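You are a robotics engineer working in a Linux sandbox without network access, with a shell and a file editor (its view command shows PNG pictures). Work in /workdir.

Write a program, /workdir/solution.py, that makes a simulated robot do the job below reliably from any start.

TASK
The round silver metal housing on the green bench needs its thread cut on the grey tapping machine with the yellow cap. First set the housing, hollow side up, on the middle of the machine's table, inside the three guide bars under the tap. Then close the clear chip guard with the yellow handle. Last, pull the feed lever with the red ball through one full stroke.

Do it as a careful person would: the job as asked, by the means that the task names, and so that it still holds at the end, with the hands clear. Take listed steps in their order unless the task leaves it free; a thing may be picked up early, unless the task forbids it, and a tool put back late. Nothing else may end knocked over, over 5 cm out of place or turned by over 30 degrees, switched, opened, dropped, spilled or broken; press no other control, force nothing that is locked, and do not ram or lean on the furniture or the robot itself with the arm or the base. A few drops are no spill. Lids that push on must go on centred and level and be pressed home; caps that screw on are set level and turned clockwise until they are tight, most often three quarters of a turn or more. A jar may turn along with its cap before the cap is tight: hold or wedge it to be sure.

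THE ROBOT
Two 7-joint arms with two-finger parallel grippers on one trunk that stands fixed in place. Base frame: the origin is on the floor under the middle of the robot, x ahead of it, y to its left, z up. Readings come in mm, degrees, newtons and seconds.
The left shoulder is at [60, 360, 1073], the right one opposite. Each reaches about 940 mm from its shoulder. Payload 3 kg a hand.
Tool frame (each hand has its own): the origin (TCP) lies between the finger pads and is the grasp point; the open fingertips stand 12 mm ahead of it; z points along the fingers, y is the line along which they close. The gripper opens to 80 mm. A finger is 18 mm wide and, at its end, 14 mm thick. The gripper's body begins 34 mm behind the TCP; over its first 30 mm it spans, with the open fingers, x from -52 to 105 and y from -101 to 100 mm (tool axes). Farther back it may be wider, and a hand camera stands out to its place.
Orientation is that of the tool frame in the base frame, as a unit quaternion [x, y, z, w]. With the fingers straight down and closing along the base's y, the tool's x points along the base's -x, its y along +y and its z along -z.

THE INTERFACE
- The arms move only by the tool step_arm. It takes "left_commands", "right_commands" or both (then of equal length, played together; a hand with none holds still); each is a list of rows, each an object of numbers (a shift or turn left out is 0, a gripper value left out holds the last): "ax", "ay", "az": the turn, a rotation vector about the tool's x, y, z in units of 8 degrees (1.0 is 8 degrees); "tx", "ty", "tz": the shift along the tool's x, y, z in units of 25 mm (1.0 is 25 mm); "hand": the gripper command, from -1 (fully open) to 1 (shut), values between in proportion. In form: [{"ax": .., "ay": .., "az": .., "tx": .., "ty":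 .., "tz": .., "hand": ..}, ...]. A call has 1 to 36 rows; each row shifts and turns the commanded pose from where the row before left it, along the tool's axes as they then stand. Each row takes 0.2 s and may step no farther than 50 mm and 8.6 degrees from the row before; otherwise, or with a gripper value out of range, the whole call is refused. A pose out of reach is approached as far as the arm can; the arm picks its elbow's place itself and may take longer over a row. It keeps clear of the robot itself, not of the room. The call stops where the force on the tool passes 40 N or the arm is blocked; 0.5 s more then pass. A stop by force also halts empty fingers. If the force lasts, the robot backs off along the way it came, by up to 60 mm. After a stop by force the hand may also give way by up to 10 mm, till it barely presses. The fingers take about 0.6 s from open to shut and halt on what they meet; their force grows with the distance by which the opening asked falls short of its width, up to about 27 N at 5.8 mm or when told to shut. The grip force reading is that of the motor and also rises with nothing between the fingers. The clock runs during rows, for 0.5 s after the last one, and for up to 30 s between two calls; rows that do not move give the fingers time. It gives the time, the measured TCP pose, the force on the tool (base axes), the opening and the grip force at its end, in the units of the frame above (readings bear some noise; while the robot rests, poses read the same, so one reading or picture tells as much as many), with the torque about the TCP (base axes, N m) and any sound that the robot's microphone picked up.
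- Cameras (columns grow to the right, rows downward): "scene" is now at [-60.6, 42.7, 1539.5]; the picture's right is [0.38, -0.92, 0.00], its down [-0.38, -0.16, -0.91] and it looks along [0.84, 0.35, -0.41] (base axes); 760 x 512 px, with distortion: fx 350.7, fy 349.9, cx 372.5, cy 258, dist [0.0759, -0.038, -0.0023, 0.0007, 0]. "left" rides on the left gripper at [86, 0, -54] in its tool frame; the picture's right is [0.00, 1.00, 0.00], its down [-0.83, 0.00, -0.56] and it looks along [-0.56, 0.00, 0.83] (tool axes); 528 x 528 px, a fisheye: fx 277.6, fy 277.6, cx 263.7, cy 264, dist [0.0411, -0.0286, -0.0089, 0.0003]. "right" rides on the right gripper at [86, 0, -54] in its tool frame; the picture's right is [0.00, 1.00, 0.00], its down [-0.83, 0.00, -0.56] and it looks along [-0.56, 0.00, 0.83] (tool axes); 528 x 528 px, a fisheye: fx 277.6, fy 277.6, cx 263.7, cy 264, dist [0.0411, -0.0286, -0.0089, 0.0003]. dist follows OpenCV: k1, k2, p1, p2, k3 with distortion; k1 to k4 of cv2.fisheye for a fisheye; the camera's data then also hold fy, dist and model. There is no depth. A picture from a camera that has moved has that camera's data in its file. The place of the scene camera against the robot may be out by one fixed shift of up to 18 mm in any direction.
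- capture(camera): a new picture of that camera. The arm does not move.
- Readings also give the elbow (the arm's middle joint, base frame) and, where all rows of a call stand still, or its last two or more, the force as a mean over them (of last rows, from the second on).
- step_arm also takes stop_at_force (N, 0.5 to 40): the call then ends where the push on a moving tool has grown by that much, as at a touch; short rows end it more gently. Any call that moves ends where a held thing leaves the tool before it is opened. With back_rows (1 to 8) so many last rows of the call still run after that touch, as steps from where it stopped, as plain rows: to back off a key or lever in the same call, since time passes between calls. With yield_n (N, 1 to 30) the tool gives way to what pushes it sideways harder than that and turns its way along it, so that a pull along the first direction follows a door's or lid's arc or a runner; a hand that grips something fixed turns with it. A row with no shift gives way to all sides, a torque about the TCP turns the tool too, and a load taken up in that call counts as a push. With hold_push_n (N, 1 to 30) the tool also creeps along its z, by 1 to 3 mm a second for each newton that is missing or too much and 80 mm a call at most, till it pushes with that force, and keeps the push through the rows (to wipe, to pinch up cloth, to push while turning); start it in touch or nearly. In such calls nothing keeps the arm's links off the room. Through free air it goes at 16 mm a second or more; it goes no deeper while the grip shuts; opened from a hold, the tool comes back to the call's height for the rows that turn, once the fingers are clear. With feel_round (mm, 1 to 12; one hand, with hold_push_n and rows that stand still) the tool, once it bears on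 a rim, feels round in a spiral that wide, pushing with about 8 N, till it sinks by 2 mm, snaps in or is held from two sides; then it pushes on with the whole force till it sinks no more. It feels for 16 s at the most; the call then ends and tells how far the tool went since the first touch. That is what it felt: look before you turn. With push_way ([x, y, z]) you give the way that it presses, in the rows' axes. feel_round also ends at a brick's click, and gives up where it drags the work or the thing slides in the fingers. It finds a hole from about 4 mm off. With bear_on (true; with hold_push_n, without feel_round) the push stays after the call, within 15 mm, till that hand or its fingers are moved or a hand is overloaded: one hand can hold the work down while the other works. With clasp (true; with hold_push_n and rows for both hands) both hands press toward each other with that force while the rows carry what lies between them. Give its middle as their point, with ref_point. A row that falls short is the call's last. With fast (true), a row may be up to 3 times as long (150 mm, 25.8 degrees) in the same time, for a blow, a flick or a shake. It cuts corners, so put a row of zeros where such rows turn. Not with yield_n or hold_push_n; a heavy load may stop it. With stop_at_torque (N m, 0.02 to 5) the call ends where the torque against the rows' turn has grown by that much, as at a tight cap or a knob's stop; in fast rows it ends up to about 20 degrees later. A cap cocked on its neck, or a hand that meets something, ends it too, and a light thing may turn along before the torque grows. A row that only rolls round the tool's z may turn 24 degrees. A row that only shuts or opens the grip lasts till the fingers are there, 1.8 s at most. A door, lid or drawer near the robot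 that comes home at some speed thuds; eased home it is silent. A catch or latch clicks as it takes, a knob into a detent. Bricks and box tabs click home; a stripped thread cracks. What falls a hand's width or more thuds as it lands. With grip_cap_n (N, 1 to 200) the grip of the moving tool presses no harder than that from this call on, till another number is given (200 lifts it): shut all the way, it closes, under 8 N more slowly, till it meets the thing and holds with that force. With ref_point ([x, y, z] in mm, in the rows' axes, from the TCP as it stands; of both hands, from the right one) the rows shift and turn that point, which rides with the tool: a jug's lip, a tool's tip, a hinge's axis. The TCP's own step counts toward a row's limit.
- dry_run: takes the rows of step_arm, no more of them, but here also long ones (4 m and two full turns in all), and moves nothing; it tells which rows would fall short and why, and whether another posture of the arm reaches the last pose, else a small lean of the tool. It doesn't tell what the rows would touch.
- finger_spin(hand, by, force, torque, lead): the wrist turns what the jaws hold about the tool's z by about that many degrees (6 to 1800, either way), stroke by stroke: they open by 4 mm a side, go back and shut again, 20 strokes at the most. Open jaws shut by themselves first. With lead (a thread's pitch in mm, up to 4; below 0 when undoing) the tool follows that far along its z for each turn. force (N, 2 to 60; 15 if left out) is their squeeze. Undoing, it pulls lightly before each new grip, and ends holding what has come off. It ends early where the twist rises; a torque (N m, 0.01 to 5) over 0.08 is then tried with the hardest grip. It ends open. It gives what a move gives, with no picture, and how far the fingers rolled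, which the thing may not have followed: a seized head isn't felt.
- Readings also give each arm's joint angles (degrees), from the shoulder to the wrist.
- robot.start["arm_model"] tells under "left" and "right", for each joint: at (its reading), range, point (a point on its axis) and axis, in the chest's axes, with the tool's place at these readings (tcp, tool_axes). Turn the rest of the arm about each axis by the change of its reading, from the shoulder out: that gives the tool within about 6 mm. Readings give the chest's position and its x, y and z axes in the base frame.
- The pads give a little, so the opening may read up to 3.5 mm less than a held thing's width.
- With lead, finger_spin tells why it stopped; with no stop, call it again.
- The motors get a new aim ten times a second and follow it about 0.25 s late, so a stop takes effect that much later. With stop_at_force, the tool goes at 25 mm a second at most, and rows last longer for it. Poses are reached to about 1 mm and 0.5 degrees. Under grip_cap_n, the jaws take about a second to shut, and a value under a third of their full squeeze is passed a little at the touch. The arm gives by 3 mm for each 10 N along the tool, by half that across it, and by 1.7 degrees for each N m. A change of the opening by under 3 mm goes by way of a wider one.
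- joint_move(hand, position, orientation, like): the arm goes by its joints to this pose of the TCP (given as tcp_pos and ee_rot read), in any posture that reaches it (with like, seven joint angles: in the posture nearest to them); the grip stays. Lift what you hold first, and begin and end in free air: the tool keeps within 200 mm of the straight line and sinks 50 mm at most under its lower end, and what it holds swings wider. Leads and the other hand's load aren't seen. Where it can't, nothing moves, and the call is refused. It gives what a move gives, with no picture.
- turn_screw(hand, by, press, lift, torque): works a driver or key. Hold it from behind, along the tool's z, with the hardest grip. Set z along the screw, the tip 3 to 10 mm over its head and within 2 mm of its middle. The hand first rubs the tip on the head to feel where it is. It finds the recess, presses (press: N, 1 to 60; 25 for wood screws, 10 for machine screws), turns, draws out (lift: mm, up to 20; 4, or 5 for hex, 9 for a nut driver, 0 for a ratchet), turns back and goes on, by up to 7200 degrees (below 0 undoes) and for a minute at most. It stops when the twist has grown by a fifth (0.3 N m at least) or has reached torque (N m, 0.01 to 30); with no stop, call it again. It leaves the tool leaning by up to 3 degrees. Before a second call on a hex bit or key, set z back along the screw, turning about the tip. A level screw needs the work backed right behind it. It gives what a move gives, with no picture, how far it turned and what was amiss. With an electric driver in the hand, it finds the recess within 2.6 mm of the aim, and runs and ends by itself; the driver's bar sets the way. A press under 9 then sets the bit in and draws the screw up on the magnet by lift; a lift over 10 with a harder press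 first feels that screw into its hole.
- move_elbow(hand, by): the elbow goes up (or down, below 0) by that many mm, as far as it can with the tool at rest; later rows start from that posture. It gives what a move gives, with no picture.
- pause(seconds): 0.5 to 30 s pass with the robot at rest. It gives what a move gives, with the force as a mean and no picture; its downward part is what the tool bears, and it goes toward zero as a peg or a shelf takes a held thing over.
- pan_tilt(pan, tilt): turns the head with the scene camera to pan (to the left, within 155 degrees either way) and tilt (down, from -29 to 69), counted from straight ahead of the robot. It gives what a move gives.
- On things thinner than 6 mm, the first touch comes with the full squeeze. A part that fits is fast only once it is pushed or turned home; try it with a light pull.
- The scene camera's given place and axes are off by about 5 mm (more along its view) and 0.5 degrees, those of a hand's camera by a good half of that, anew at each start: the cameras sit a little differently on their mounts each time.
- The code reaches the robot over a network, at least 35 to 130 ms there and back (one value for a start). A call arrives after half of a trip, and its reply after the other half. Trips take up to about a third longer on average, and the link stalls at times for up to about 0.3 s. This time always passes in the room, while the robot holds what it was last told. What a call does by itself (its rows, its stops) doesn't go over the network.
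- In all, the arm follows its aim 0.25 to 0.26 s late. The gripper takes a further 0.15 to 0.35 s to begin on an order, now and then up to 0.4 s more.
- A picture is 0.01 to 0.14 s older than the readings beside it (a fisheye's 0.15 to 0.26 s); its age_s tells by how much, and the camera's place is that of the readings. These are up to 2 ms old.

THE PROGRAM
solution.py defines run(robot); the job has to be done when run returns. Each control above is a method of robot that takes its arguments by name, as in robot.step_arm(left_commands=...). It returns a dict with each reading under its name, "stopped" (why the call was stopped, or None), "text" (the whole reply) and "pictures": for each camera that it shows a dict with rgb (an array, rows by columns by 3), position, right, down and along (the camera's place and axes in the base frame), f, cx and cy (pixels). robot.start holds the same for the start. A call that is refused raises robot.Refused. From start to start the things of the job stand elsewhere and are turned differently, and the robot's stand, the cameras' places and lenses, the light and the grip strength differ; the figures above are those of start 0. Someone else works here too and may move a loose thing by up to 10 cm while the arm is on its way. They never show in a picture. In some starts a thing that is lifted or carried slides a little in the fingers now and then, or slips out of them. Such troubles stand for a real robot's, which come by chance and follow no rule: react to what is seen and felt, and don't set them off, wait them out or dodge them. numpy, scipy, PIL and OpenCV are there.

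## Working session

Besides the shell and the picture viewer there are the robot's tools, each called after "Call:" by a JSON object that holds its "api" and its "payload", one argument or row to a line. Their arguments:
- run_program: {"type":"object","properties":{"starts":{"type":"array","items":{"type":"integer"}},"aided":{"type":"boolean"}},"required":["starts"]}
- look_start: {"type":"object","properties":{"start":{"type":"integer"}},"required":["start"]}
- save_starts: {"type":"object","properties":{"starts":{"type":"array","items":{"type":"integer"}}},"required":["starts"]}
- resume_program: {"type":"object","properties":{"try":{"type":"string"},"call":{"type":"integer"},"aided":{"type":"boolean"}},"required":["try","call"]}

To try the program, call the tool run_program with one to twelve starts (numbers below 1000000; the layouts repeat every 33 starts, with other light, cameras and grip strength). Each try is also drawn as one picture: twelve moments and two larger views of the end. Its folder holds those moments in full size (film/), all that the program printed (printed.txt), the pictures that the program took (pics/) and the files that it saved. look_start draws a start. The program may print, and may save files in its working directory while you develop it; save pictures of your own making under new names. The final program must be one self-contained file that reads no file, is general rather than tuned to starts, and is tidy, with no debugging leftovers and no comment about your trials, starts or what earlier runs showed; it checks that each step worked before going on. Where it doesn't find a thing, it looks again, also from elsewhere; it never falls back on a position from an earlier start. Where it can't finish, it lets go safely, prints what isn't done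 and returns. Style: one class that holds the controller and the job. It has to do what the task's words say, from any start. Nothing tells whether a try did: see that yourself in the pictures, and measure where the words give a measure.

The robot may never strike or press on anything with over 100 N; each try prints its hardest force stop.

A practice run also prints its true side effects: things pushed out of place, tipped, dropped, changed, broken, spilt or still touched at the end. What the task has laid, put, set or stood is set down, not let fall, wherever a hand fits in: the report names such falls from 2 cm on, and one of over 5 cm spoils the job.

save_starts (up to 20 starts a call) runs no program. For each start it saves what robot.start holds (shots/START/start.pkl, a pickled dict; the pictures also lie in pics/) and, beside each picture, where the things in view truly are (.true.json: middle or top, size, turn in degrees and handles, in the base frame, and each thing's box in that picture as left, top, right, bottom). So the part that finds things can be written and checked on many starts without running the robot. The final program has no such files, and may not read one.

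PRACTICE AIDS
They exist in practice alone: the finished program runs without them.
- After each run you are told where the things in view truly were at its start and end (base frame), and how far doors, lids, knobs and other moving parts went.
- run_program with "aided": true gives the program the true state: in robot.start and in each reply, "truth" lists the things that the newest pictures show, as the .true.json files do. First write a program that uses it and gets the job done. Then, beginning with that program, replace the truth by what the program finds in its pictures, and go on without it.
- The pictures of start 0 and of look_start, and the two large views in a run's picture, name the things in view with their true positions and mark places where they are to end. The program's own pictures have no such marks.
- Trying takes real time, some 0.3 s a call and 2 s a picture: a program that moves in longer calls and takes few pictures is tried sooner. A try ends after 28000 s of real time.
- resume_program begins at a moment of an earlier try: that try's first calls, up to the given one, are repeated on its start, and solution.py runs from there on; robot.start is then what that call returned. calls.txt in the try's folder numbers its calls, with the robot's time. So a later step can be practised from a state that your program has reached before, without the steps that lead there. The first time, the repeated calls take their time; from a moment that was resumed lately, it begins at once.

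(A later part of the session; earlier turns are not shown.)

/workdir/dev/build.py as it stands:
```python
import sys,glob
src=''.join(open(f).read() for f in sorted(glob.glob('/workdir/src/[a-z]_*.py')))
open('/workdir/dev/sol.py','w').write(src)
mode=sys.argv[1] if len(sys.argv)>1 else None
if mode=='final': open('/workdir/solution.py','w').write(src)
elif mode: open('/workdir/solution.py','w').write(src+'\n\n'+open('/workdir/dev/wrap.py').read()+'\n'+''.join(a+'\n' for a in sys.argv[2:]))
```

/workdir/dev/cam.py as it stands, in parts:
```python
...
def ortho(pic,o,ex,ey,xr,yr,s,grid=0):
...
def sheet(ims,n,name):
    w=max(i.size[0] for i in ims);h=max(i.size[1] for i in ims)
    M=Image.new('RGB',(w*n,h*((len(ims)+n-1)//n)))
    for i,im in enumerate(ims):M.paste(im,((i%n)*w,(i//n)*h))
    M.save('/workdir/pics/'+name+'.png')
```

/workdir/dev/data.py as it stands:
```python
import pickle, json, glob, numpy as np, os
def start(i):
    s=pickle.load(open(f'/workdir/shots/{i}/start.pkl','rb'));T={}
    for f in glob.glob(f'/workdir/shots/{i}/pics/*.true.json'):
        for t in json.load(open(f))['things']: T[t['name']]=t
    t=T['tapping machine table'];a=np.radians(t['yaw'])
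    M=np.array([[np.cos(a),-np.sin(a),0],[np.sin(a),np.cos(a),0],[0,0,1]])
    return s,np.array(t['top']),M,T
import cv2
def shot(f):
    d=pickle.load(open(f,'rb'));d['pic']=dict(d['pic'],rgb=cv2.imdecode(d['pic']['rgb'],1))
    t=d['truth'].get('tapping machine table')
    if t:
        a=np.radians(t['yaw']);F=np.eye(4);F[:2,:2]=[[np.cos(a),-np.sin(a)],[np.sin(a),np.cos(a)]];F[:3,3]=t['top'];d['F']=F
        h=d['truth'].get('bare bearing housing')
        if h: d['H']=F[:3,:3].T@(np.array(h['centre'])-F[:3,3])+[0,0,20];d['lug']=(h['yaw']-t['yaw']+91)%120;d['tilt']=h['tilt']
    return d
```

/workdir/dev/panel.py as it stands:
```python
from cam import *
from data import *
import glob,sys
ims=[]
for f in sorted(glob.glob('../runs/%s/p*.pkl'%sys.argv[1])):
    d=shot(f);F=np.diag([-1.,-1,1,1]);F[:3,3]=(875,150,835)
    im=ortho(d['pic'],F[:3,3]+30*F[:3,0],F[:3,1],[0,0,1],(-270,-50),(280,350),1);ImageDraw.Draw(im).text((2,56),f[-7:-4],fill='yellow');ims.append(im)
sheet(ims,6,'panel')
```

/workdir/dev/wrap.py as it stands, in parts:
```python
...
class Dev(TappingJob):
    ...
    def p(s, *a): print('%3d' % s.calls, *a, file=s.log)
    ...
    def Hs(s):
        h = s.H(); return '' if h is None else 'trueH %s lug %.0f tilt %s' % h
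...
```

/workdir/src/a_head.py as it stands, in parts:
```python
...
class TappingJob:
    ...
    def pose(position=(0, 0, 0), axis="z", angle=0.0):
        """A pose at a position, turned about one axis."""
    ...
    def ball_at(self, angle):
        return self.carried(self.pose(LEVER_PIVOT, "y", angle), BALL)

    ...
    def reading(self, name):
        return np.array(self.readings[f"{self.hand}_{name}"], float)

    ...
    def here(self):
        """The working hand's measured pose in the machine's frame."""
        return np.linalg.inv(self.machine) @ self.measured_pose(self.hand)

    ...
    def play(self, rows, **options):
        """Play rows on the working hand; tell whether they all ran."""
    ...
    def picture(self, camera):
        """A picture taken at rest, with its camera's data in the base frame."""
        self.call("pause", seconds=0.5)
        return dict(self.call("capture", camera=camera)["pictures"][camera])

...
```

```bash
cd /workdir && cat runs/012_start2/log.txt | cut -c1-200; echo; cat runs/012_start16/log.txt | cut -c1-170
```

```text
  1 swing left [-36.9 -15.1   7.6   2.8  14.8 -12.1 -23.4] 6.5
  2 swing right [ 3.5  1.9  0.1 -0.3 -1.5  1.6  2.5] 11.3
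  4   p01 table True 1.3 err [-13.2   5.4] -0.2
  4 machine True err [-0.  0.] 0.0
  5 swing right [ 1.5  1.1 -0.2 -0.1 -0.8  1.8  0.4] 17.4
  6 BEGIN a view of the table right r25/6 hd -9>-9 tilt 78 q [ -96.   24.  102.  161. -119.   87.  -32.] dq 7 t 23.9
  8   p02 table True 1.22 err [-9.9  4.7] -0.0
  9 BEGIN a view of the housing right r22/11 hd -28>-28 tilt 24 q [-135.   54.  123.  165.  -74.   70.  -67.] dq 11 t 30.2
 11   p03 housing [0.9, 0.9, 0.9] [266.7  68.5   5. ] lean 0.0 err [-3.5  6.3  0. ] tilt 0 lugs 9.0 10 coils [[40.0, -256.0], [168.0, -252.0], [204.0, -180.0]]
 12   move failed [309.7  20.4  61. ] goal [333.3  64.9  45.3] [-137.7   38.2   97.5  167.9 -148.1   14.9  -82.1]
 14 swing right [ 3.4  1.7  0.1 -0.4 -1.4  1.6  2.3] 48.6
 14 END trueH [270.1  62.2   5. ] lug 10 tilt 0 {'chip guard': 100.0, 'feed lever': -0.0, 'power switch': 90.0, 'quill': -0.0, 'tap': 0.0, 'p dial': 0.0} t 48.6 cpu 9

  1 swing left [-36.8 -15.    7.7   2.9  14.7 -12.3 -23.2] 6.2
  2 swing right [ 3.5  1.9  0.  -0.4 -1.3  1.7  2.8] 11.4
  4   p01 table True 1.08 err [-45.   -0.8] 0.4
  4 machine True err [0. 0.] 0.0
  5 swing right [-0.2 -0.2  0.  -0.1  0.3 -0.1 -0.2] 17.3
  6 BEGIN a view of the table right r28/2 hd -11>-11 tilt 78 q [ -26.   49.   69.  118. -140.   80.  -58.] dq 1 t 20.5
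  8   p02 table True 1.26 err [-12.3  -2.5] 0.2
  9 BEGIN a view of the housing right r30/0 hd 2>2 tilt 34 q [ -70.   49.   77.  124.  -94.   37. -118.] dq 2 t 27.1
 11   p03 housing [0.78, 0.78, 0.78] [233.  207.4   5. ] lean 0.0 err [-5.  -1.6  0. ] tilt 0 lugs 88.0 88 coils [[256.0, -320.0], [152.0, -312.0]]
 13 BEGIN the housing right r9/15 hd 5>17 tilt 41 q [ -64.   54.   70.  129. -124.   36.  -93.] dq 0 t 36.0
 15   p04 rim 0.65 [232.  203.5   5. ] lean 0.0 err [-6.  -5.5  0. ] tilt 0 tcp [280.9 162.4  44.7] w 24.4
 19   p05 rim 0.63 [235.9 206.3   5. ] lean 0.0 err [-2.1 -2.7  0. ] tilt 0 tcp [260.8 160.1  22.1] w 24.4
 22   shut 8.4 at [241.6 160.4   0.2] trueH [237. 209.   5.] lug 89 tilt 0
 25   p06 rim 0.71 [230.6 202.4   4.3] lean 25.7 err [ -5.4  -6.6 -16.7] tilt 0 tcp [240.8 159.8  16.1] w 8.4
 28   p07 rim 0.69 [181.3  73.2  37. ] lean 25.8 err [ -4.7  -6.8 -17. ] tilt 0 tcp [200.2  33.1  48.8] w 8.4
 31   p08 rim 0.58 [64.1 -8.7 31.2] lean 53.4 err [-13.9  -9.7 -20.8] tilt 0 tcp [ 93.  -45.6  47.7] w 8.4
 33   STOP stopped in row 12 (right hand): the force on the tool change (array([ 93.1, -46. ,  35.8]), array([ 0.1, -0.3, -2.8]))
 34   release at [ 92.8 -45.9  35.9] trueH [78.  1. 40.] lug 101 tilt 0
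 38   p09 housing [0.59, 0.22, 0.19, 0.43] [76.8 -1.5 40. ] lean 0.0 err [-1.2 -2.5  0. ] tilt 0 lugs 105.0 101 coils [[256.0, -320.0], [152.0, -312.0]]
 40 BEGIN the housing on the table right r21/0 hd -0>-0 tilt 56 q [ -32.   60.   65.  106. -134.   50.  -77.] dq 2 t 87.0
 43   p10 table True 0.82 err [ 0.6 -2.6] -0.0
 43   p10 rim 0.64 [75.2 -0.4 40. ] lean 0.0 err [-2.8 -1.4  0. ] tilt 0 tcp [156.2   0.7  26.2] w 44.0
 46   p11 table True 0.82 err [-11.6  -2.7] -0.1
 46   p11 rim 0.6 [41.9  0.2 40. ] lean 0.0 err [-6.1 -0.8  0. ] tilt 0 tcp [109.9   1.3  26.6] w 44.3
 49   p12 table True 0.8 err [-11.2  -3. ] 0.1
 49   p12 rim 0.58 [13.  -0.2 40. ] lean 0.0 err [-6.  -0.2  0. ] tilt 0 tcp [80.9  0.1 25.9] w 44.3
 52   p13 table True 0.81 err [-4.3 -2.3] 0.4
 52   p13 rim 0.59 [ 2.1 -1.5 40. ] lean 0.0 err [-5.9 -0.5  0. ] tilt 0 tcp [69.6 -0.  27.4] w 44.3
 55   p14 table True 0.83 err [-10.3  -3.4] -0.1
 55   p14 rim 0.62 [-4.4 -1.  40. ] lean 0.0 err [-6.4 -1.   0. ] tilt 0 tcp [63.7  0.4 26.3] w 44.3
 58   p15 table True 0.86 err [-12.   -2.9] 0.1
 58   p15 rim 0.58 [-6.3  0.5 40. ] lean 0.0 err [-6.3 -0.5  0. ] tilt 0 tcp [62.2  1.3 25.5] w 44.3
 61   p16 housing [0.69, 0.69, 0.22, 1.13] [-169.6  137.    45.6] lean 23.1 err [-169.6  136.     5.6] tilt 0 lugs 68.0 101 coils [[256.0, -320.0], [152.0, -312.0]]
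 63   shut 0.1 at [119.1   0.4 303.7] trueH [ 0.  1. 40.] lug 101 tilt 0
 63 BEGIN the guard right r11/2 hd -0>-0 tilt 57 q [ -31.   44.   69.   91. -100.   44. -103.] dq 2 t 131.1
 66   STOP stopped in row 19 (right hand): the force on the tool change (array([109.9,   0.7, 154.4]), array([ 0.1,  0.3, -0.2]))
 70   p17 guard 0.0 -0.0 max 0.66
 72 BEGIN the lever right r28/3 hd -0>-0 tilt 85 q [ -35.   38.   68.   79. -121.   32.  -91.] dq 0 t 160.4
 74   shut 35.2 at [ 26.5  70.1 489.8] trueH [ 0.  1. 40.] lug 101 tilt 0
 75   force [-0.4  1.  -0.3] [ 26.5  70.1 489.8] 35.2 -0.0
 77   force [-0.5  0.9  1.3] [ 80.7  69.9 466.6] 35.2 16.1
 79   force [-1.8 -0.1  0. ] [126.   69.9 429.7] 35.2 32.0
 81   force [0.4 0.2 2.3] [159.8  70.  381.2] 35.2 48.2
 83   force [-4.3 -3.9  1.7] [178.9  70.2 325.4] 35.2 64.4
 85   force [3.1 2.4 2.3] [181.6  70.1 265.1] 35.2 80.8
 87   force [-0.6 -0.9  2.7] [181.4  70.1 263.2] 35.2 81.4
 89   force [-1.  -0.1  3.7] [180.8  69.9 260.2] 35.2 82.1
 91   force [-1.  -0.2  3.1] [180.9  69.9 258.1] 35.2 82.7
 93   force [-1.2 -0.8  3.3] [180.4  69.9 254.9] 35.2 83.6
 95   force [-1.1 -0.1  3.1] [179.6  70.  251.3] 35.2 84.6
 97   force [ 0.9 -0.5  2.9] [179.1  69.9 248.5] 35.2 85.4
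 99   force [0.8 0.7 2.1] [178.5  69.9 244.9] 35.2 86.5
101   force [-0.9 -2.3  3.4] [178.   70.1 242.8] 35.2 87.0
103   force [0.  0.4 3.3] [177.4  70.1 240.3] 35.2 87.7
105   force [1.  1.4 2.9] [176.6  70.  237.4] 35.2 88.6
107   force [0.4 2.9 2.9] [176.1  70.  234.3] 35.2 89.4
109   force [3.4 2.4 6.7] [175.7  70.  233.7] 35.2 89.6
111   force [ 3.9  3.9 12.3] [175.6  70.  233.4] 35.2 89.7
113   force [ 9.9  3.7 28.8] [175.4  69.9 232.7] 35.2 89.9
115   STOP stopped in row 2 (right hand): the force on the tool passed  (array([175.2,  70. , 232.2]), array([1.9, 0.5, 2.9]))
116   move failed [175.2  70.  232.2] goal [ 24.9  70.  489.7] [ -44.    34.6   66.9  110.6 -121.4   34.2  -76.4]
119 BEGIN a view of the lamps right r30/0 hd 11>11 tilt 85 q [ -36.   34.   73.  100. -141.   36.  -67.] dq 1 t 230.7
121   p18 lamp False [254.7  63.2 120.1  33.4]
123 BEGIN the lever right r29/4 hd -0>-0 tilt 95 q [ -35.   39.   69.   82. -144.   35.  -72.] dq 0 t 238.9
125   shut 35.4 at [ 23.5  69.9 488. ] trueH [ 0.  1. 40.] lug 100 tilt 0
126   force [-0.4 -1.9 -0.5] [ 23.5  69.9 488. ] 35.4 -0.0
128   force [-1.9 -3.   0.4] [ 77.2  69.9 465.4] 35.4 16.1
130   force [-0.6  0.1  0.6] [123.6  70.  427.6] 35.4 32.4
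132   force [-6.   0.2 -0.1] [157.   70.  378.8] 35.4 48.7
134   force [-4.4 -0.2  1.9] [175.3  70.  323.7] 35.4 64.6
136   force [-5.4  1.2  4.3] [177.5  69.9 264.7] 35.4 80.7
138   force [ 1.8 -1.5  1.7] [177.2  70.  262.1] 35.4 81.5
140   force [-1.5 -3.5  2.4] [177.1  69.9 259.2] 35.4 82.2
142   force [-2.9 -0.5  2.4] [176.7  70.1 256.6] 35.4 82.9
144   force [0.6 2.3 3. ] [176.4  70.1 254.1] 35.4 83.6
146   force [1.4 2.1 1.6] [175.7  69.9 249.9] 35.4 84.7
148   force [-2.1 -1.2  3.3] [175.   70.  247.9] 35.4 85.3
150   force [-0.4  1.4  2.5] [174.6  70.  245.1] 35.4 86.1
152   force [-2.1  0.3  3.3] [174.   70.  241.8] 35.4 87.0
154   force [ 0.4 -0.2  2.4] [173.5  70.  239.2] 35.4 87.7
156   force [-0.2 -1.2  1.4] [172.9  69.9 237.2] 35.4 88.3
158   force [2.6 1.4 1.8] [172.   70.  233.1] 35.4 89.4
160   force [3.6 2.1 6.7] [171.7  70.  232.7] 35.4 89.6
162   force [ 0.8  1.3 12.5] [171.6  70.  232.4] 35.4 89.7
164   force [ 7.2  3.3 29.7] [171.4  70.1 231.6] 35.4 89.8
169   move failed [ 72.7  69.6 469.3] goal [ 77.9  70.5 481.8] [ -33.7   39.5   67.    80.4 -143.7   33.4  -71.7]
170 BEGIN a view of the lamps right r26/0 hd 11>11 tilt 85 q [ -33.   28.   67.  100. -140.   32.  -61.] dq 6 t 323.0
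172   p19 lamp True [254.7  67.  254.7  67.2]
174 swing right [ 0.9  0.7  0.1  0.1 -0.3  0.3  0.8] 331.3
174 END trueH [ 0.  1. 40.] lug 100 tilt 0 {'chip guard': -0.0, 'feed lever': -0.0, 'quill': 0.0, 'power switch': 90.0, 'tap': 291797.3, ' power switch': 0.0, ' door': 0.
```

View /workdir/runs/012_start2/film.png

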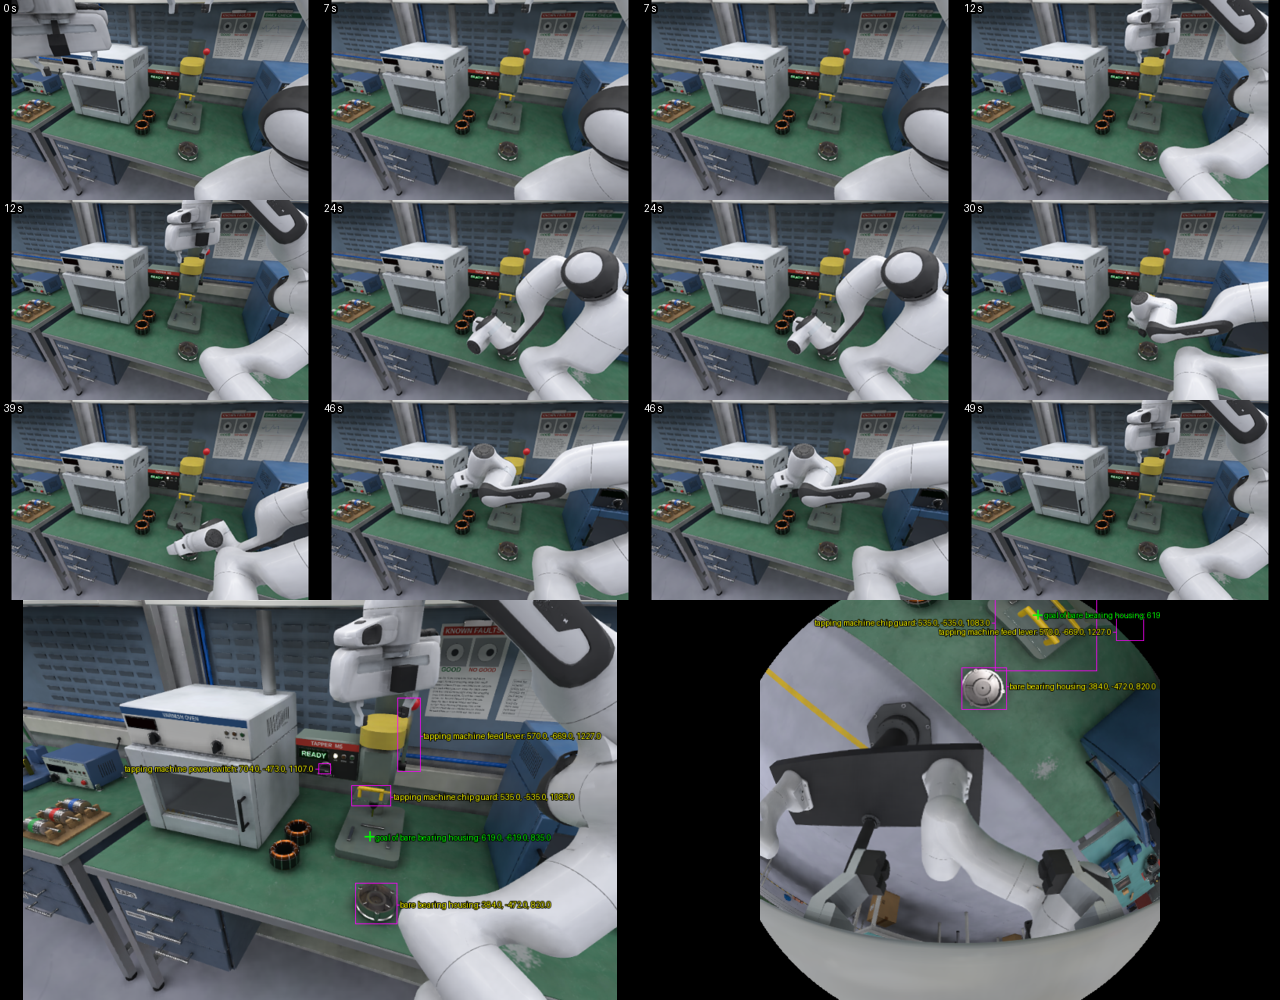

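```bash
cd /workdir && cat > dev/x_stroke.py <<'E'
def run(robot):
    s = Dev(robot); s.hand = 'left'; s.parked = False; s.machine = s.pose((875, 150, 835), 'z', 180); s.guard = 0
    R = s.here()[:3, :3]; t = s.ball_at(90) - s.ball_at(89); t = R.T @ t / np.linalg.norm(t); now = 0
    def st(tag):
        s.picture('scene'); T = {k[16:]: v['now'] for k, v in s.truth.items() if 'now' in v and 'tapp' in k and 'power' not in k and 'guard' not in k}
        s.p('p%02d' % s.n, tag, s.readings['time_s'], s.here()[:3, 3], s.machine[:3, :3].T @ s.reading('ft_force'), T, s.Hs())
    for d in (2, 4, 6, 4, 2, 1, 0, -1, -3, -3, 0, 1, 2, 4, 1, -3, 4, -3, -20, 4, 8, -20, -20, -20):
        n = max(int(abs(d - now) / 1), 1); v = t * (d - now) / n / 25; now = d
        s.play([dict(tx=v[0], ty=v[1], tz=v[2])] * n + [{'tz': 0.}] * 2); st(d)
E
python3 dev/build.py dev "TRUE=1" "$(cat dev/x_stroke.py)"; cd dev; python3 -c "
from cam import *
from data import *
sheet([Image.fromarray(shot('../runs/012_start16/p%02d.pkl'%i)['pic']['rgb']) for i in (18,19)],2,'a')"
```

```text
(no output)
```

Call:
{"api": "resume_program", "payload": {
  "try": "010_start1",
  "call": 93,
  "aided": true
}}

```text
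start 1: the program ran to its end; ended at 269 s after 72 calls; force stops 0; side effects: tapper lever is still touched; picture: runs/013_start1/film.png
truly, at the start (base frame, mm): bare bearing housing middle [617.0, -21.0, 820.0], turned -45.0 degrees; tapping machine table top [875.0, 150.0, 835.0], turned -180.0 degrees; tapping machine chip guard middle [756.0, 150.0, 1083.0], turned to 100.0 degrees (shut 0.0, open 100.0); tapping machine feed lever middle [876.0, 80.0, 1227.0], turned to -0.0 degrees (shut 0.0, open 100.0); blow-off cabinet power switch middle [752.0, -355.0, 1138.0], turned to 0.0 degrees (shut 0.0, open 90.0)
truly, at the end (base frame, mm): bare bearing housing middle [874.0, 150.0, 855.0], turned -35.0 degrees; tapping machine chip guard middle [805.0, 150.0, 1006.0], turned to -0.0 degrees (shut 0.0, open 100.0); tapping machine feed lever middle [796.0, 80.0, 1103.0], turned to 83.9 degrees (shut 0.0, open 100.0); tapping machine quill middle [875.0, 150.0, 1005.0], slid to 70.3 (shut 0.0, open 85.0); tapping machine tap middle [875.0, 150.0, 913.0], turned to 188568.4 degrees (shut 0.0, open 360.0); tapping machine power switch middle [832.0, 313.0, 1107.0], turned to 90.0 degrees (shut 0.0, open 90.0); varnished stator middle [696.0, 410.0, 832.0], turned -138.0 degrees; varnished stator middle [826.0, 410.0, 832.0], turned -161.0 degrees; blow-off cabinet power switch middle [752.0, -355.0, 1138.0], turned to 0.0 degrees (shut 0.0, open 90.0)
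truly, parts that move: tapping machine chip guard turns from 0 (shut) to 100 (open) degrees: 100 at the start, -0 to 100 on the way, -0 at the end; tapping machine feed lever turns from 0 (shut) to 100 (open) degrees: -0 at the start, -0 to 89.7 on the way, 83.9 at the end; blow-off cabinet power switch turns from 0 (shut) to 90 (open) degrees: 0 at the start, 0 to 0 on the way, 0 at the end; tapping machine quill slides from 0 (shut) to 85 (open) mm: 74.9 at the start, 70.3 to 75.2 on the way, 70.3 at the end; tapping machine tap turns from 0 (shut) to 360 (open) degrees: 94973.9 at the start, 94973.9 to 188568 on the way, 188568 at the end; tapping machine power switch turns from 0 (shut) to 90 (open) degrees: 90 at the start, 90 to 90 on the way, 90 at the end
```

```bash
cd /workdir/dev && cat ../runs/013_start1/log.txt | cut -c1-170; python3 panel.py 013_start1
```

```text
  3 p01 2 193.8 [172.9  70.  227.4] [-2.7  2.1  4.7] {'feed lever': 89.6, 'quill': 75.0, 'tap': 98807.0} 
  6 p02 4 196.4 [172.8  70.  227.3] [-3.9  3.7 10.8] {'feed lever': 89.6, 'quill': 75.1, 'tap': 100632.4} 
  9 p03 6 199.1 [172.7  70.  227. ] [ 0.4 -0.4 17.9] {'feed lever': 89.7, 'quill': 75.2, 'tap': 100844.4} 
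 12 p04 4 201.7 [172.8  70.  227.2] [-2.   0.4 13.2] {'feed lever': 89.6, 'quill': 75.1, 'tap': 100844.8} 
 15 p05 2 204.3 [172.8  70.  227.3] [-3.6  1.1 10.4] {'feed lever': 89.6, 'quill': 75.1, 'tap': 100845.2} 
 18 p06 1 206.7 [172.9  70.  227.6] [-6.4  5.4  5.1] {'feed lever': 89.5, 'quill': 75.0, 'tap': 103775.8} 
 21 p07 0 209.1 [173.1  70.  227.8] [-6.2  5.6  4.2] {'feed lever': 89.4, 'quill': 74.9, 'tap': 108008.9} 
 24 p08 -1 211.6 [173.3  70.  229.1] [-6.1  5.8  2.3] {'feed lever': 89.1, 'quill': 74.6, 'tap': 112328.0} 
 27 p09 -3 214.2 [173.8  69.9 231.1] [-5.6  5.3  3.9] {'feed lever': 88.5, 'quill': 74.1, 'tap': 117079.2} 
 30 p10 -3 216.6 [173.8  69.9 231.2] [-6.6  4.2  4. ] {'feed lever': 88.5, 'quill': 74.1, 'tap': 121452.3} 
 33 p11 0 219.4 [173.1  69.9 228.8] [-6.9  7.1  4.7] {'feed lever': 89.1, 'quill': 74.6, 'tap': 126509.4} 
 36 p12 1 221.9 [172.7  70.1 227.7] [-5.2  5.8  4. ] {'feed lever': 89.5, 'quill': 75.0, 'tap': 130882.5} 
 39 p13 2 224.3 [172.7  70.1 227.6] [-6.7  4.5  5.3] {'feed lever': 89.5, 'quill': 75.0, 'tap': 135118.2} 
 42 p14 4 226.9 [172.6  70.1 227.3] [-2.9  1.4  9.6] {'feed lever': 89.6, 'quill': 75.1, 'tap': 136194.0} 
 45 p15 1 229.7 [172.7  70.1 227.5] [-5.6  2.4  6. ] {'feed lever': 89.6, 'quill': 75.0, 'tap': 136195.4} 
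 48 p16 -3 232.8 [173.6  70.  230.1] [-6.2  3.   3.9] {'feed lever': 88.8, 'quill': 74.4, 'tap': 140867.2} 
 51 p17 4 236.4 [172.6  70.  227.1] [-2.9 -0.8 11. ] {'feed lever': 89.6, 'quill': 75.1, 'tap': 143760.3} 
 54 p18 -3 240.1 [173.5  70.2 230.1] [-9.3  4.4  4.2] {'feed lever': 88.8, 'quill': 74.4, 'tap': 148734.1} 
 57 p19 -20 245.7 [177.2  70.  246.9] [-9.2  6.5  2.8] {'feed lever': 84.1, 'quill': 70.4, 'tap': 158848.2} 
 60 p20 4 252.8 [172.9  69.9 227.2] [-3.   1.  11.3] {'feed lever': 89.6, 'quill': 75.1, 'tap': 168619.7} 
 63 p21 8 255.8 [172.7  69.9 226.8] [-1.1 -1.4 20.5] {'feed lever': 89.7, 'quill': 75.2, 'tap': 168851.5} 
 66 p22 -20 263.6 [177.1  70.1 247.4] [-10.2   7.1   3.1] {'feed lever': 83.9, 'quill': 70.3, 'tap': 179804.0} 
 69 p23 -20 266.1 [177.1  70.1 247.5] [-9.2  5.7  3.2] {'feed lever': 83.9, 'quill': 70.3, 'tap': 184177.2} 
 72 p24 -20 268.4 [177.1  70.1 247.6] [-10.2   6.9   3.9] {'feed lever': 83.9, 'quill': 70.3, 'tap': 188496.4} 
```

View /workdir/pics/panel.png

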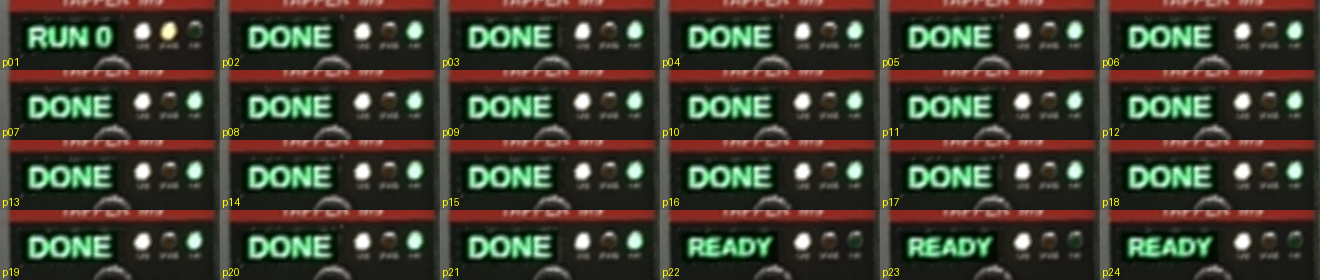

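View /workdir/pics/a.png

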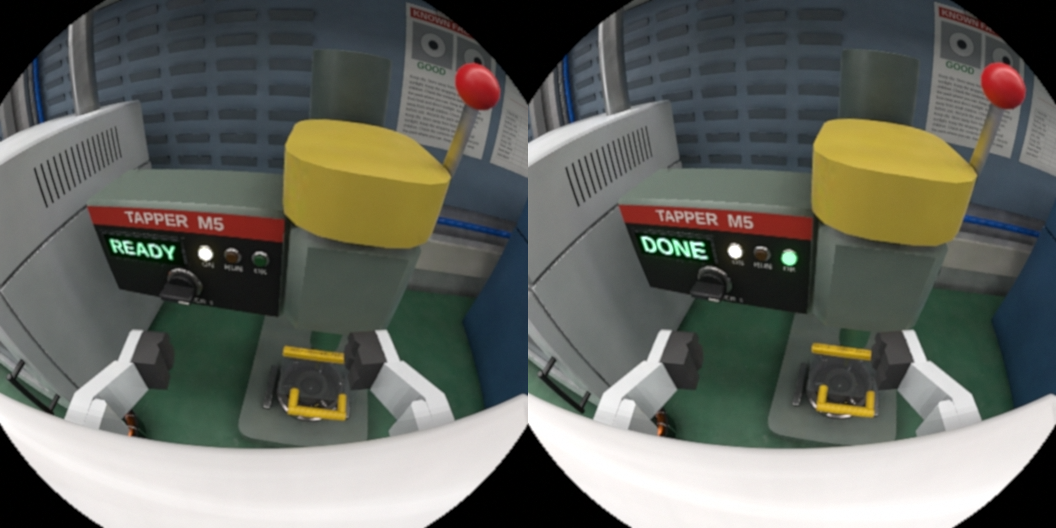

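```bash
cd /workdir && for i in 0 3 4 7; do echo "== $i"; grep -v force runs/012_start$i/log.txt | grep -v -e swing -e '^  4' | cut -c1-150 | grep -e BEGIN -e shut -e release -e STOP -e fail -e lamp -e guard -e heard; done; python3 -c "
import pickle;s=pickle.load(open('shots/2/start.pkl','rb'));print(s['arm_model']['right'])"
```

```text
== 0
  6 BEGIN a view of the table left l30/2 hd -0>-0 tilt 78 q [ -43.   51.   74.  123. -130.  100.  -54.] dq 1 t 24.6
  9 BEGIN a view of the housing left l30/0 hd -34>-34 tilt 34 q [ -27.   72.   82.   96. -107.   75.  -95.] dq 0 t 32.6
 16 BEGIN the housing left l5/16 rX hd 2>6 tilt 41 q [ -6.  54.  51.  91. -87.  77. -57.] dq 1 t 79.9
 16 BEGIN the housing left l5/16 rX hd 2>6 tilt 41 q [ -6.  54.  51.  91. -87.  77. -57.] dq 1 t 79.9
 25   shut 7.8 at [342.2 149.    0.2] trueH [340.8 198.    5. ] lug 98 tilt 0
 37   release at [ 79.4 -48.7  36.5] trueH [79.9 -0.7 40. ] lug 94 tilt 0
 43 BEGIN the housing on the table left l20/4 hd -0>-0 tilt 68 q [ -25.   41.   44.  112. -117.   73.  -46.] dq 0 t 134.3
 66   shut 0.0 at [123.4  -0.1 306.1] trueH [-0.7  0.7 40. ] lug 88 tilt 0
 66 BEGIN the guard left l12/5 hd -0>-0 tilt 64 q [-41.  24.  58. 103. -95.  62. -75.] dq 1 t 179.7
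 73   p17 guard 0.0 -0.0 max 0.93
 75 BEGIN the lever left l28/3 hd -0>-0 tilt 85 q [ -23.   33.   51.   73. -112.   70.  -87.] dq 1 t 208.3
 77   shut 35.5 at [ 25.7  70.1 488.9] trueH [-0.7  0.7 40. ] lug 88 tilt 0
124 BEGIN a view of the lamps left l25/5 hd 22>22 tilt 85 q [ -27.   23.   54.  100. -101.   97.  -66.] dq 2 t 295.2
126   p18 lamp True [245.   61.3 246.3  59.9]
128 END trueH [-0.7  0.7 40. ] lug 88 tilt 0 {'chip guard': -0.0, 'feed lever': -0.0, 'p dial': 0.0, 'power switch': 90.0, 'quill': 0.0, 'tap': 174919
== 3
  6 BEGIN a view of the table left l28/2 hd 10>10 tilt 78 q [ -25.   62.   74.  115. -148.   86.  -66.] dq 5 t 27.5
  9 BEGIN a view of the housing left l30/3 hd -16>-16 tilt 44 q [ -27.   68.   77.  105. -117.   54. -102.] dq 4 t 33.7
 13 BEGIN the housing left l9/12 hd 10>25 tilt 41 q [ -20.   70.   72.  102. -117.   72.  -79.] dq 1 t 47.9
 22   shut 8.2 at [211.9  59.7   0.2] trueH [204. 108.   5.] lug 92 tilt 0
 34   release at [ 93.3 -44.7  35.5] trueH [77.  1. 40.] lug 103 tilt 0
 40 BEGIN the housing on the table left l22/0 hd -0>-0 tilt 56 q [ -28.   67.   68.  102. -134.   56.  -81.] dq 1 t 94.2
 63   shut 0.0 at [119.7  -0.4 302.6] trueH [-1.  1. 40.] lug 100 tilt 0
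 63 BEGIN the guard left l8/0 hd -0>-0 tilt 50 q [ -24.   53.   75.   83.  -98.   56. -111.] dq 1 t 136.1
 66    heard: thud
 70   p17 guard 3.0 -0.0 max 0.84
 75 BEGIN the lever right lX r10/9 hd -0>-0 tilt 95 q [ -18.   59.   84.   71. -152.   53.  -91.] dq 8 t 183.9
 77   shut 35.5 at [ 29.5  70.5 490.9] trueH [-1.  1. 40.] lug 100 tilt 0
119   move failed [ 81.4  72.7 471.8] goal [ 84.9  70.8 482.5] [ -12.9   46.2   63.6   69.7 -140.7   44.5  -80.2]
120 BEGIN a view of the lamps right r30/0 hd 15>15 tilt 85 q [ -13.   46.   68.   84. -138.   42.  -78.] dq 1 t 263.0
122   p18 lamp True [253.3  54.8 253.2  47.6]
124 END trueH [-1.  1. 40.] lug 100 tilt 0 {'chip guard': -0.0, 'feed lever': -0.0, 'power switch': 90.0, 'quill': 0.0, 'tap': 197870.1, ' power switc
== 4
  6 BEGIN a view of the table right r30/2 hd -9>-9 tilt 78 q [ -28.   61.   78.  124. -146.   92.  -64.] dq 2 t 23.1
  9 BEGIN a view of the housing right r30/0 hd 4>4 tilt 34 q [ -86.   67.   92.  143. -106.   54. -114.] dq 1 t 30.3
 13 BEGIN the housing right r12/14 hd 7>66 tilt 41 q [ -78.   70.   80.  145. -130.   52.  -99.] dq 0 t 43.3
 22   shut 9.0 at [269.2 192.3   0.2] trueH [261. 241.   5.] lug 83 tilt 0
 34   release at [104.7 -25.9  35.4] trueH [61. -4. 40.] lug 17 tilt 1
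 40 BEGIN the housing on the table right r17/0 hd -0>-0 tilt 56 q [ -29.   64.   69.  108. -134.   59.  -77.] dq 2 t 96.9
 60   shut 0.2 at [118.3   0.8 306.1] trueH [ 0.  1. 40.] lug 11 tilt 0
 60 BEGIN the guard right r11/2 hd -0>-0 tilt 57 q [ -32.   47.   79.   97. -106.   54.  -98.] dq 2 t 134.6
 67   p16 guard 2.0 -0.0 max 0.87
 69 BEGIN the lever right r29/2 hd -0>-0 tilt 75 q [ -39.   39.   83.   85. -108.   45. -105.] dq 0 t 164.7
 71   shut 35.7 at [ 24.4  70.  490.3] trueH [ 0.  1. 40.] lug 11 tilt 0
116 BEGIN a view of the lamps right r26/0 hd 13>13 tilt 85 q [ -39.   37.   83.  107. -140.   44.  -70.] dq 3 t 248.0
118   p17 lamp True [254.7  36.9 254.6  36.1]
120 END trueH [ 0.  1. 40.] lug 11 tilt 0 {'chip guard': -0.0, 'feed lever': -0.0, 'p dial': 0.0, 'quill': 0.0, 'power switch': 90.0, 'tap': 170238.9,
== 7
  6 BEGIN a view of the table right r30/5 hd -35>-35 tilt 78 q [ -19.   65.   73.  104. -138.  106.  -63.] dq 2 t 23.5
  9 BEGIN a view of the housing right r30/0 hd 4>4 tilt 34 q [ -93.   72.   95.  151. -109.   58. -114.] dq 1 t 30.8
 13 BEGIN the housing right r9/19 lX hd 6>-12 tilt 41 q [ -97.   76.   78.  148. -131.   47. -116.] dq 0 t 52.8
 20 BEGIN the housing right r9/18 lX hd 2>-12 tilt 41 q [ -95.   77.   78.  141. -129.   47. -116.] dq 0 t 68.2
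 29   shut 3.6 at [294.3 188.1   0.4] trueH [288. 140.   5.] lug 41 tilt 0
 36   release at [234.9 140.6  14.9] trueH [219.  96.   5.] lug 25 tilt 0
 42 BEGIN the housing right r9/16 lX hd -8>-12 tilt 41 q [ -77.   76.   79.  131. -128.   58. -102.] dq 1 t 107.6
 51   shut 3.7 at [224.9 144.5   0.1] trueH [222.  97.   5.] lug 30 tilt 0
 56   release at [225.5 144.8  11.2] trueH [222.  97.   5.] lug 30 tilt 0
 62 BEGIN the housing right r9/16 lX hd -8>-12 tilt 41 q [ -77.   75.   79.  131. -128.   57. -101.] dq 1 t 146.3
 71   shut 3.9 at [228.7 145.1   0.3] trueH [223.  98.   5.] lug 30 tilt 0
 83   release at [90.8 42.2 35.4] trueH [76. -3. 40.] lug 19 tilt 0
 89 BEGIN the housing on the table right r9/3 hd 10>10 tilt 56 q [ -56.   79.   76.  112. -142.   42. -103.] dq 1 t 193.4
109   shut 0.0 at [117.8  -1.8 305.2] trueH [ 1.  1. 40.] lug 15 tilt 0
109 BEGIN the guard right r8/0 hd -0>-0 tilt 50 q [ -47.   51.   81.   96.  -95.   47. -116.] dq 2 t 233.7
116   p26 guard 0.0 -0.0 max 0.90
118 BEGIN the lever right r29/2 hd -0>-0 tilt 75 q [ -50.   48.   85.   81. -106.   35. -118.] dq 1 t 265.1
120   shut 35.8 at [ 23.9  70.  489. ] trueH [ 1.  1. 40.] lug 15 tilt 0
163 BEGIN a view of the lamps right r26/0 hd 8>8 tilt 85 q [ -56.   45.   89.  109. -146.   40.  -74.] dq 1 t 340.8
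165   p27 lamp True [254.5  75.5 254.6  72.8]
167 END trueH [ 1.  1. 40.] lug 15 tilt 0 {'chip guard': -0.0, 'feed lever': -0.0, 'quill': 0.0, 'power switch': 90.0, 'tap': 164277.9, 'p dial': 0.0,
{'at': [0.83, -26.98, 5.65, 69.94, 3.77, 136.87, 8.61], 'range': [[-164.0, 164.0], [-99.0, 99.0], [-164.0, 164.0], [6.0, 174.0], [-164.0, 164.0], [-33.0, 179.0], [-209.0, 119.0]], 'point': [[60.0, -360.0, 0.0], [60.0, -360.0, 0.0], [-83.3, -362.1, 281.6], [-10.3, -352.9, 318.9], [189.1, -317.3, 655.4], [189.1, -317.3, 655.4], [276.1, -304.1, 548.4]], 'axis': [[0.0, 0.0, 1.0], [-0.0144, 0.9999, 0.0], [-0.4536, -0.0066, 0.8912], [-0.1021, 0.9938, -0.0447], [0.676, 0.1022, 0.7298], [-0.1499, 0.9887, 0.0003], [-0.0001, 0.0003, -1.0]], 'slides': [False, False, False, False, False, False, False], 'tcp': [276.0, -304.0, 448.4], 'tool_axes': [[-1.0, -0.0002, 0.0001], [-0.0002, 1.0, 0.0003], [-0.0001, 0.0003, -1.0]]}
```

```bash
cd /workdir/dev && python3 -c "
from cam import *
from data import *
sheet([Image.fromarray(shot('../runs/012_start16/p%02d.pkl'%i)['pic']['rgb']) for i in (2,3,4,6,8,9,10,14,16)],3,'a')"
```

```text
(no output)
```

View /workdir/pics/a.png

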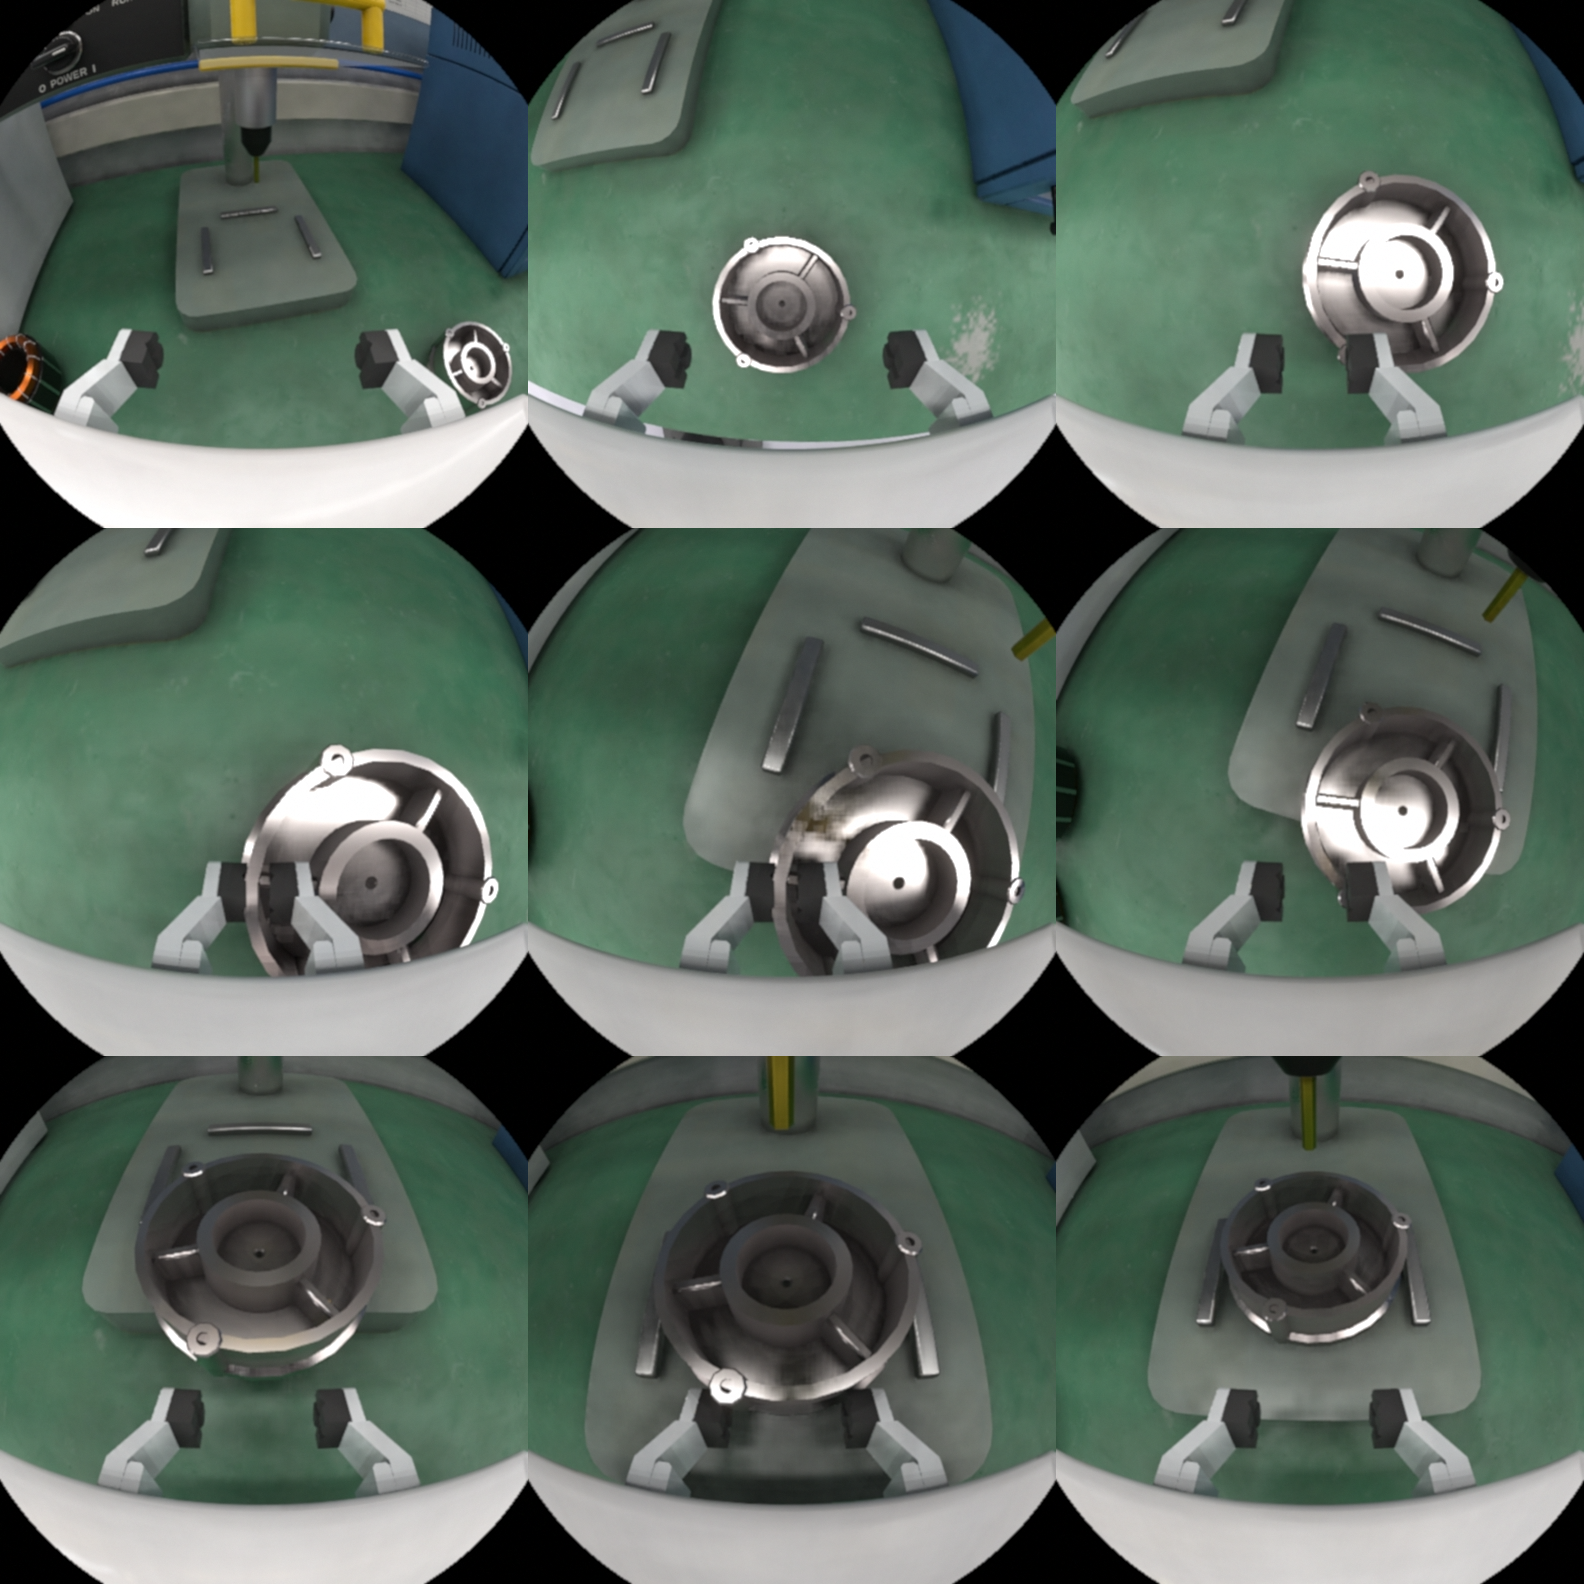

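```bash
cd /workdir/dev && cat > t_fing.py <<'E'
from cam import *
from data import *
from scipy.spatial.transform import Rotation as R
def tool(rd,h):
    T=np.eye(4);T[:3,3]=rd[h+'_tcp_pos'];T[:3,:3]=R.from_quat(rd[h+'_ee_rot']).as_matrix();return T
if __name__=='__main__':
  ims=[]
  for i in (0,1,2,3,4,16):
    s=start(i)[0]
    for h in('left','right'):
        pic=s['pictures'][h];T=tool(s,h);w=s[h+'_grip_width']
        print(i,h,(T[:3,:3].T@(pic['position']-T[:3,3])).round(1),(T[:3,:3].T@pic['along']).round(3),pic['f'],pic['cx'],pic['cy'],w)
        ims.append(ortho(pic,T[:3,3]+9*T[:3,0],T[:3,1],T[:3,2],(-85,85),(-30,25),4.5,10))
  sheet(ims,2,'a')
E
python3 t_fing.py
```

```text
0 left [ 85.9   0.2 -53.9] [-0.562  0.     0.827] 277.6 263.7 264.0 79.9
0 right [ 87.9  -1.6 -53.7] [-0.562 -0.001  0.827] 277.6 263.7 264.0 79.9
1 left [ 85.9  -0.2 -54.2] [-0.563 -0.     0.827] 277.6 263.7 264.0 80.1
1 right [ 87.9  -0.6 -53.5] [-0.563  0.     0.827] 277.6 263.7 264.0 79.8
2 left [ 85.9   0.3 -54.1] [-0.562  0.     0.827] 277.6 263.7 264.0 80.0
2 right [ 87.3  -2.7 -53.3] [-0.562  0.     0.827] 277.6 263.7 264.0 79.9
3 left [ 86.6   0.  -54. ] [-0.562 -0.001  0.827] 277.6 263.7 264.0 80.2
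3 right [ 84.2   1.  -53.3] [-0.562 -0.001  0.827] 277.6 263.7 264.0 79.9
4 left [ 85.9  -0.5 -54.1] [-0.562 -0.001  0.827] 277.6 263.7 264.0 80.1
4 right [ 88.3   1.5 -53.3] [-0.562 -0.001  0.827] 277.6 263.7 264.0 80.2
16 left [ 86.3   0.1 -54.2] [-0.563 -0.     0.827] 277.6 263.7 264.0 79.8
16 right [ 84.2  -0.7 -53.6] [-0.563 -0.     0.827] 277.6 263.7 264.0 80.1
```

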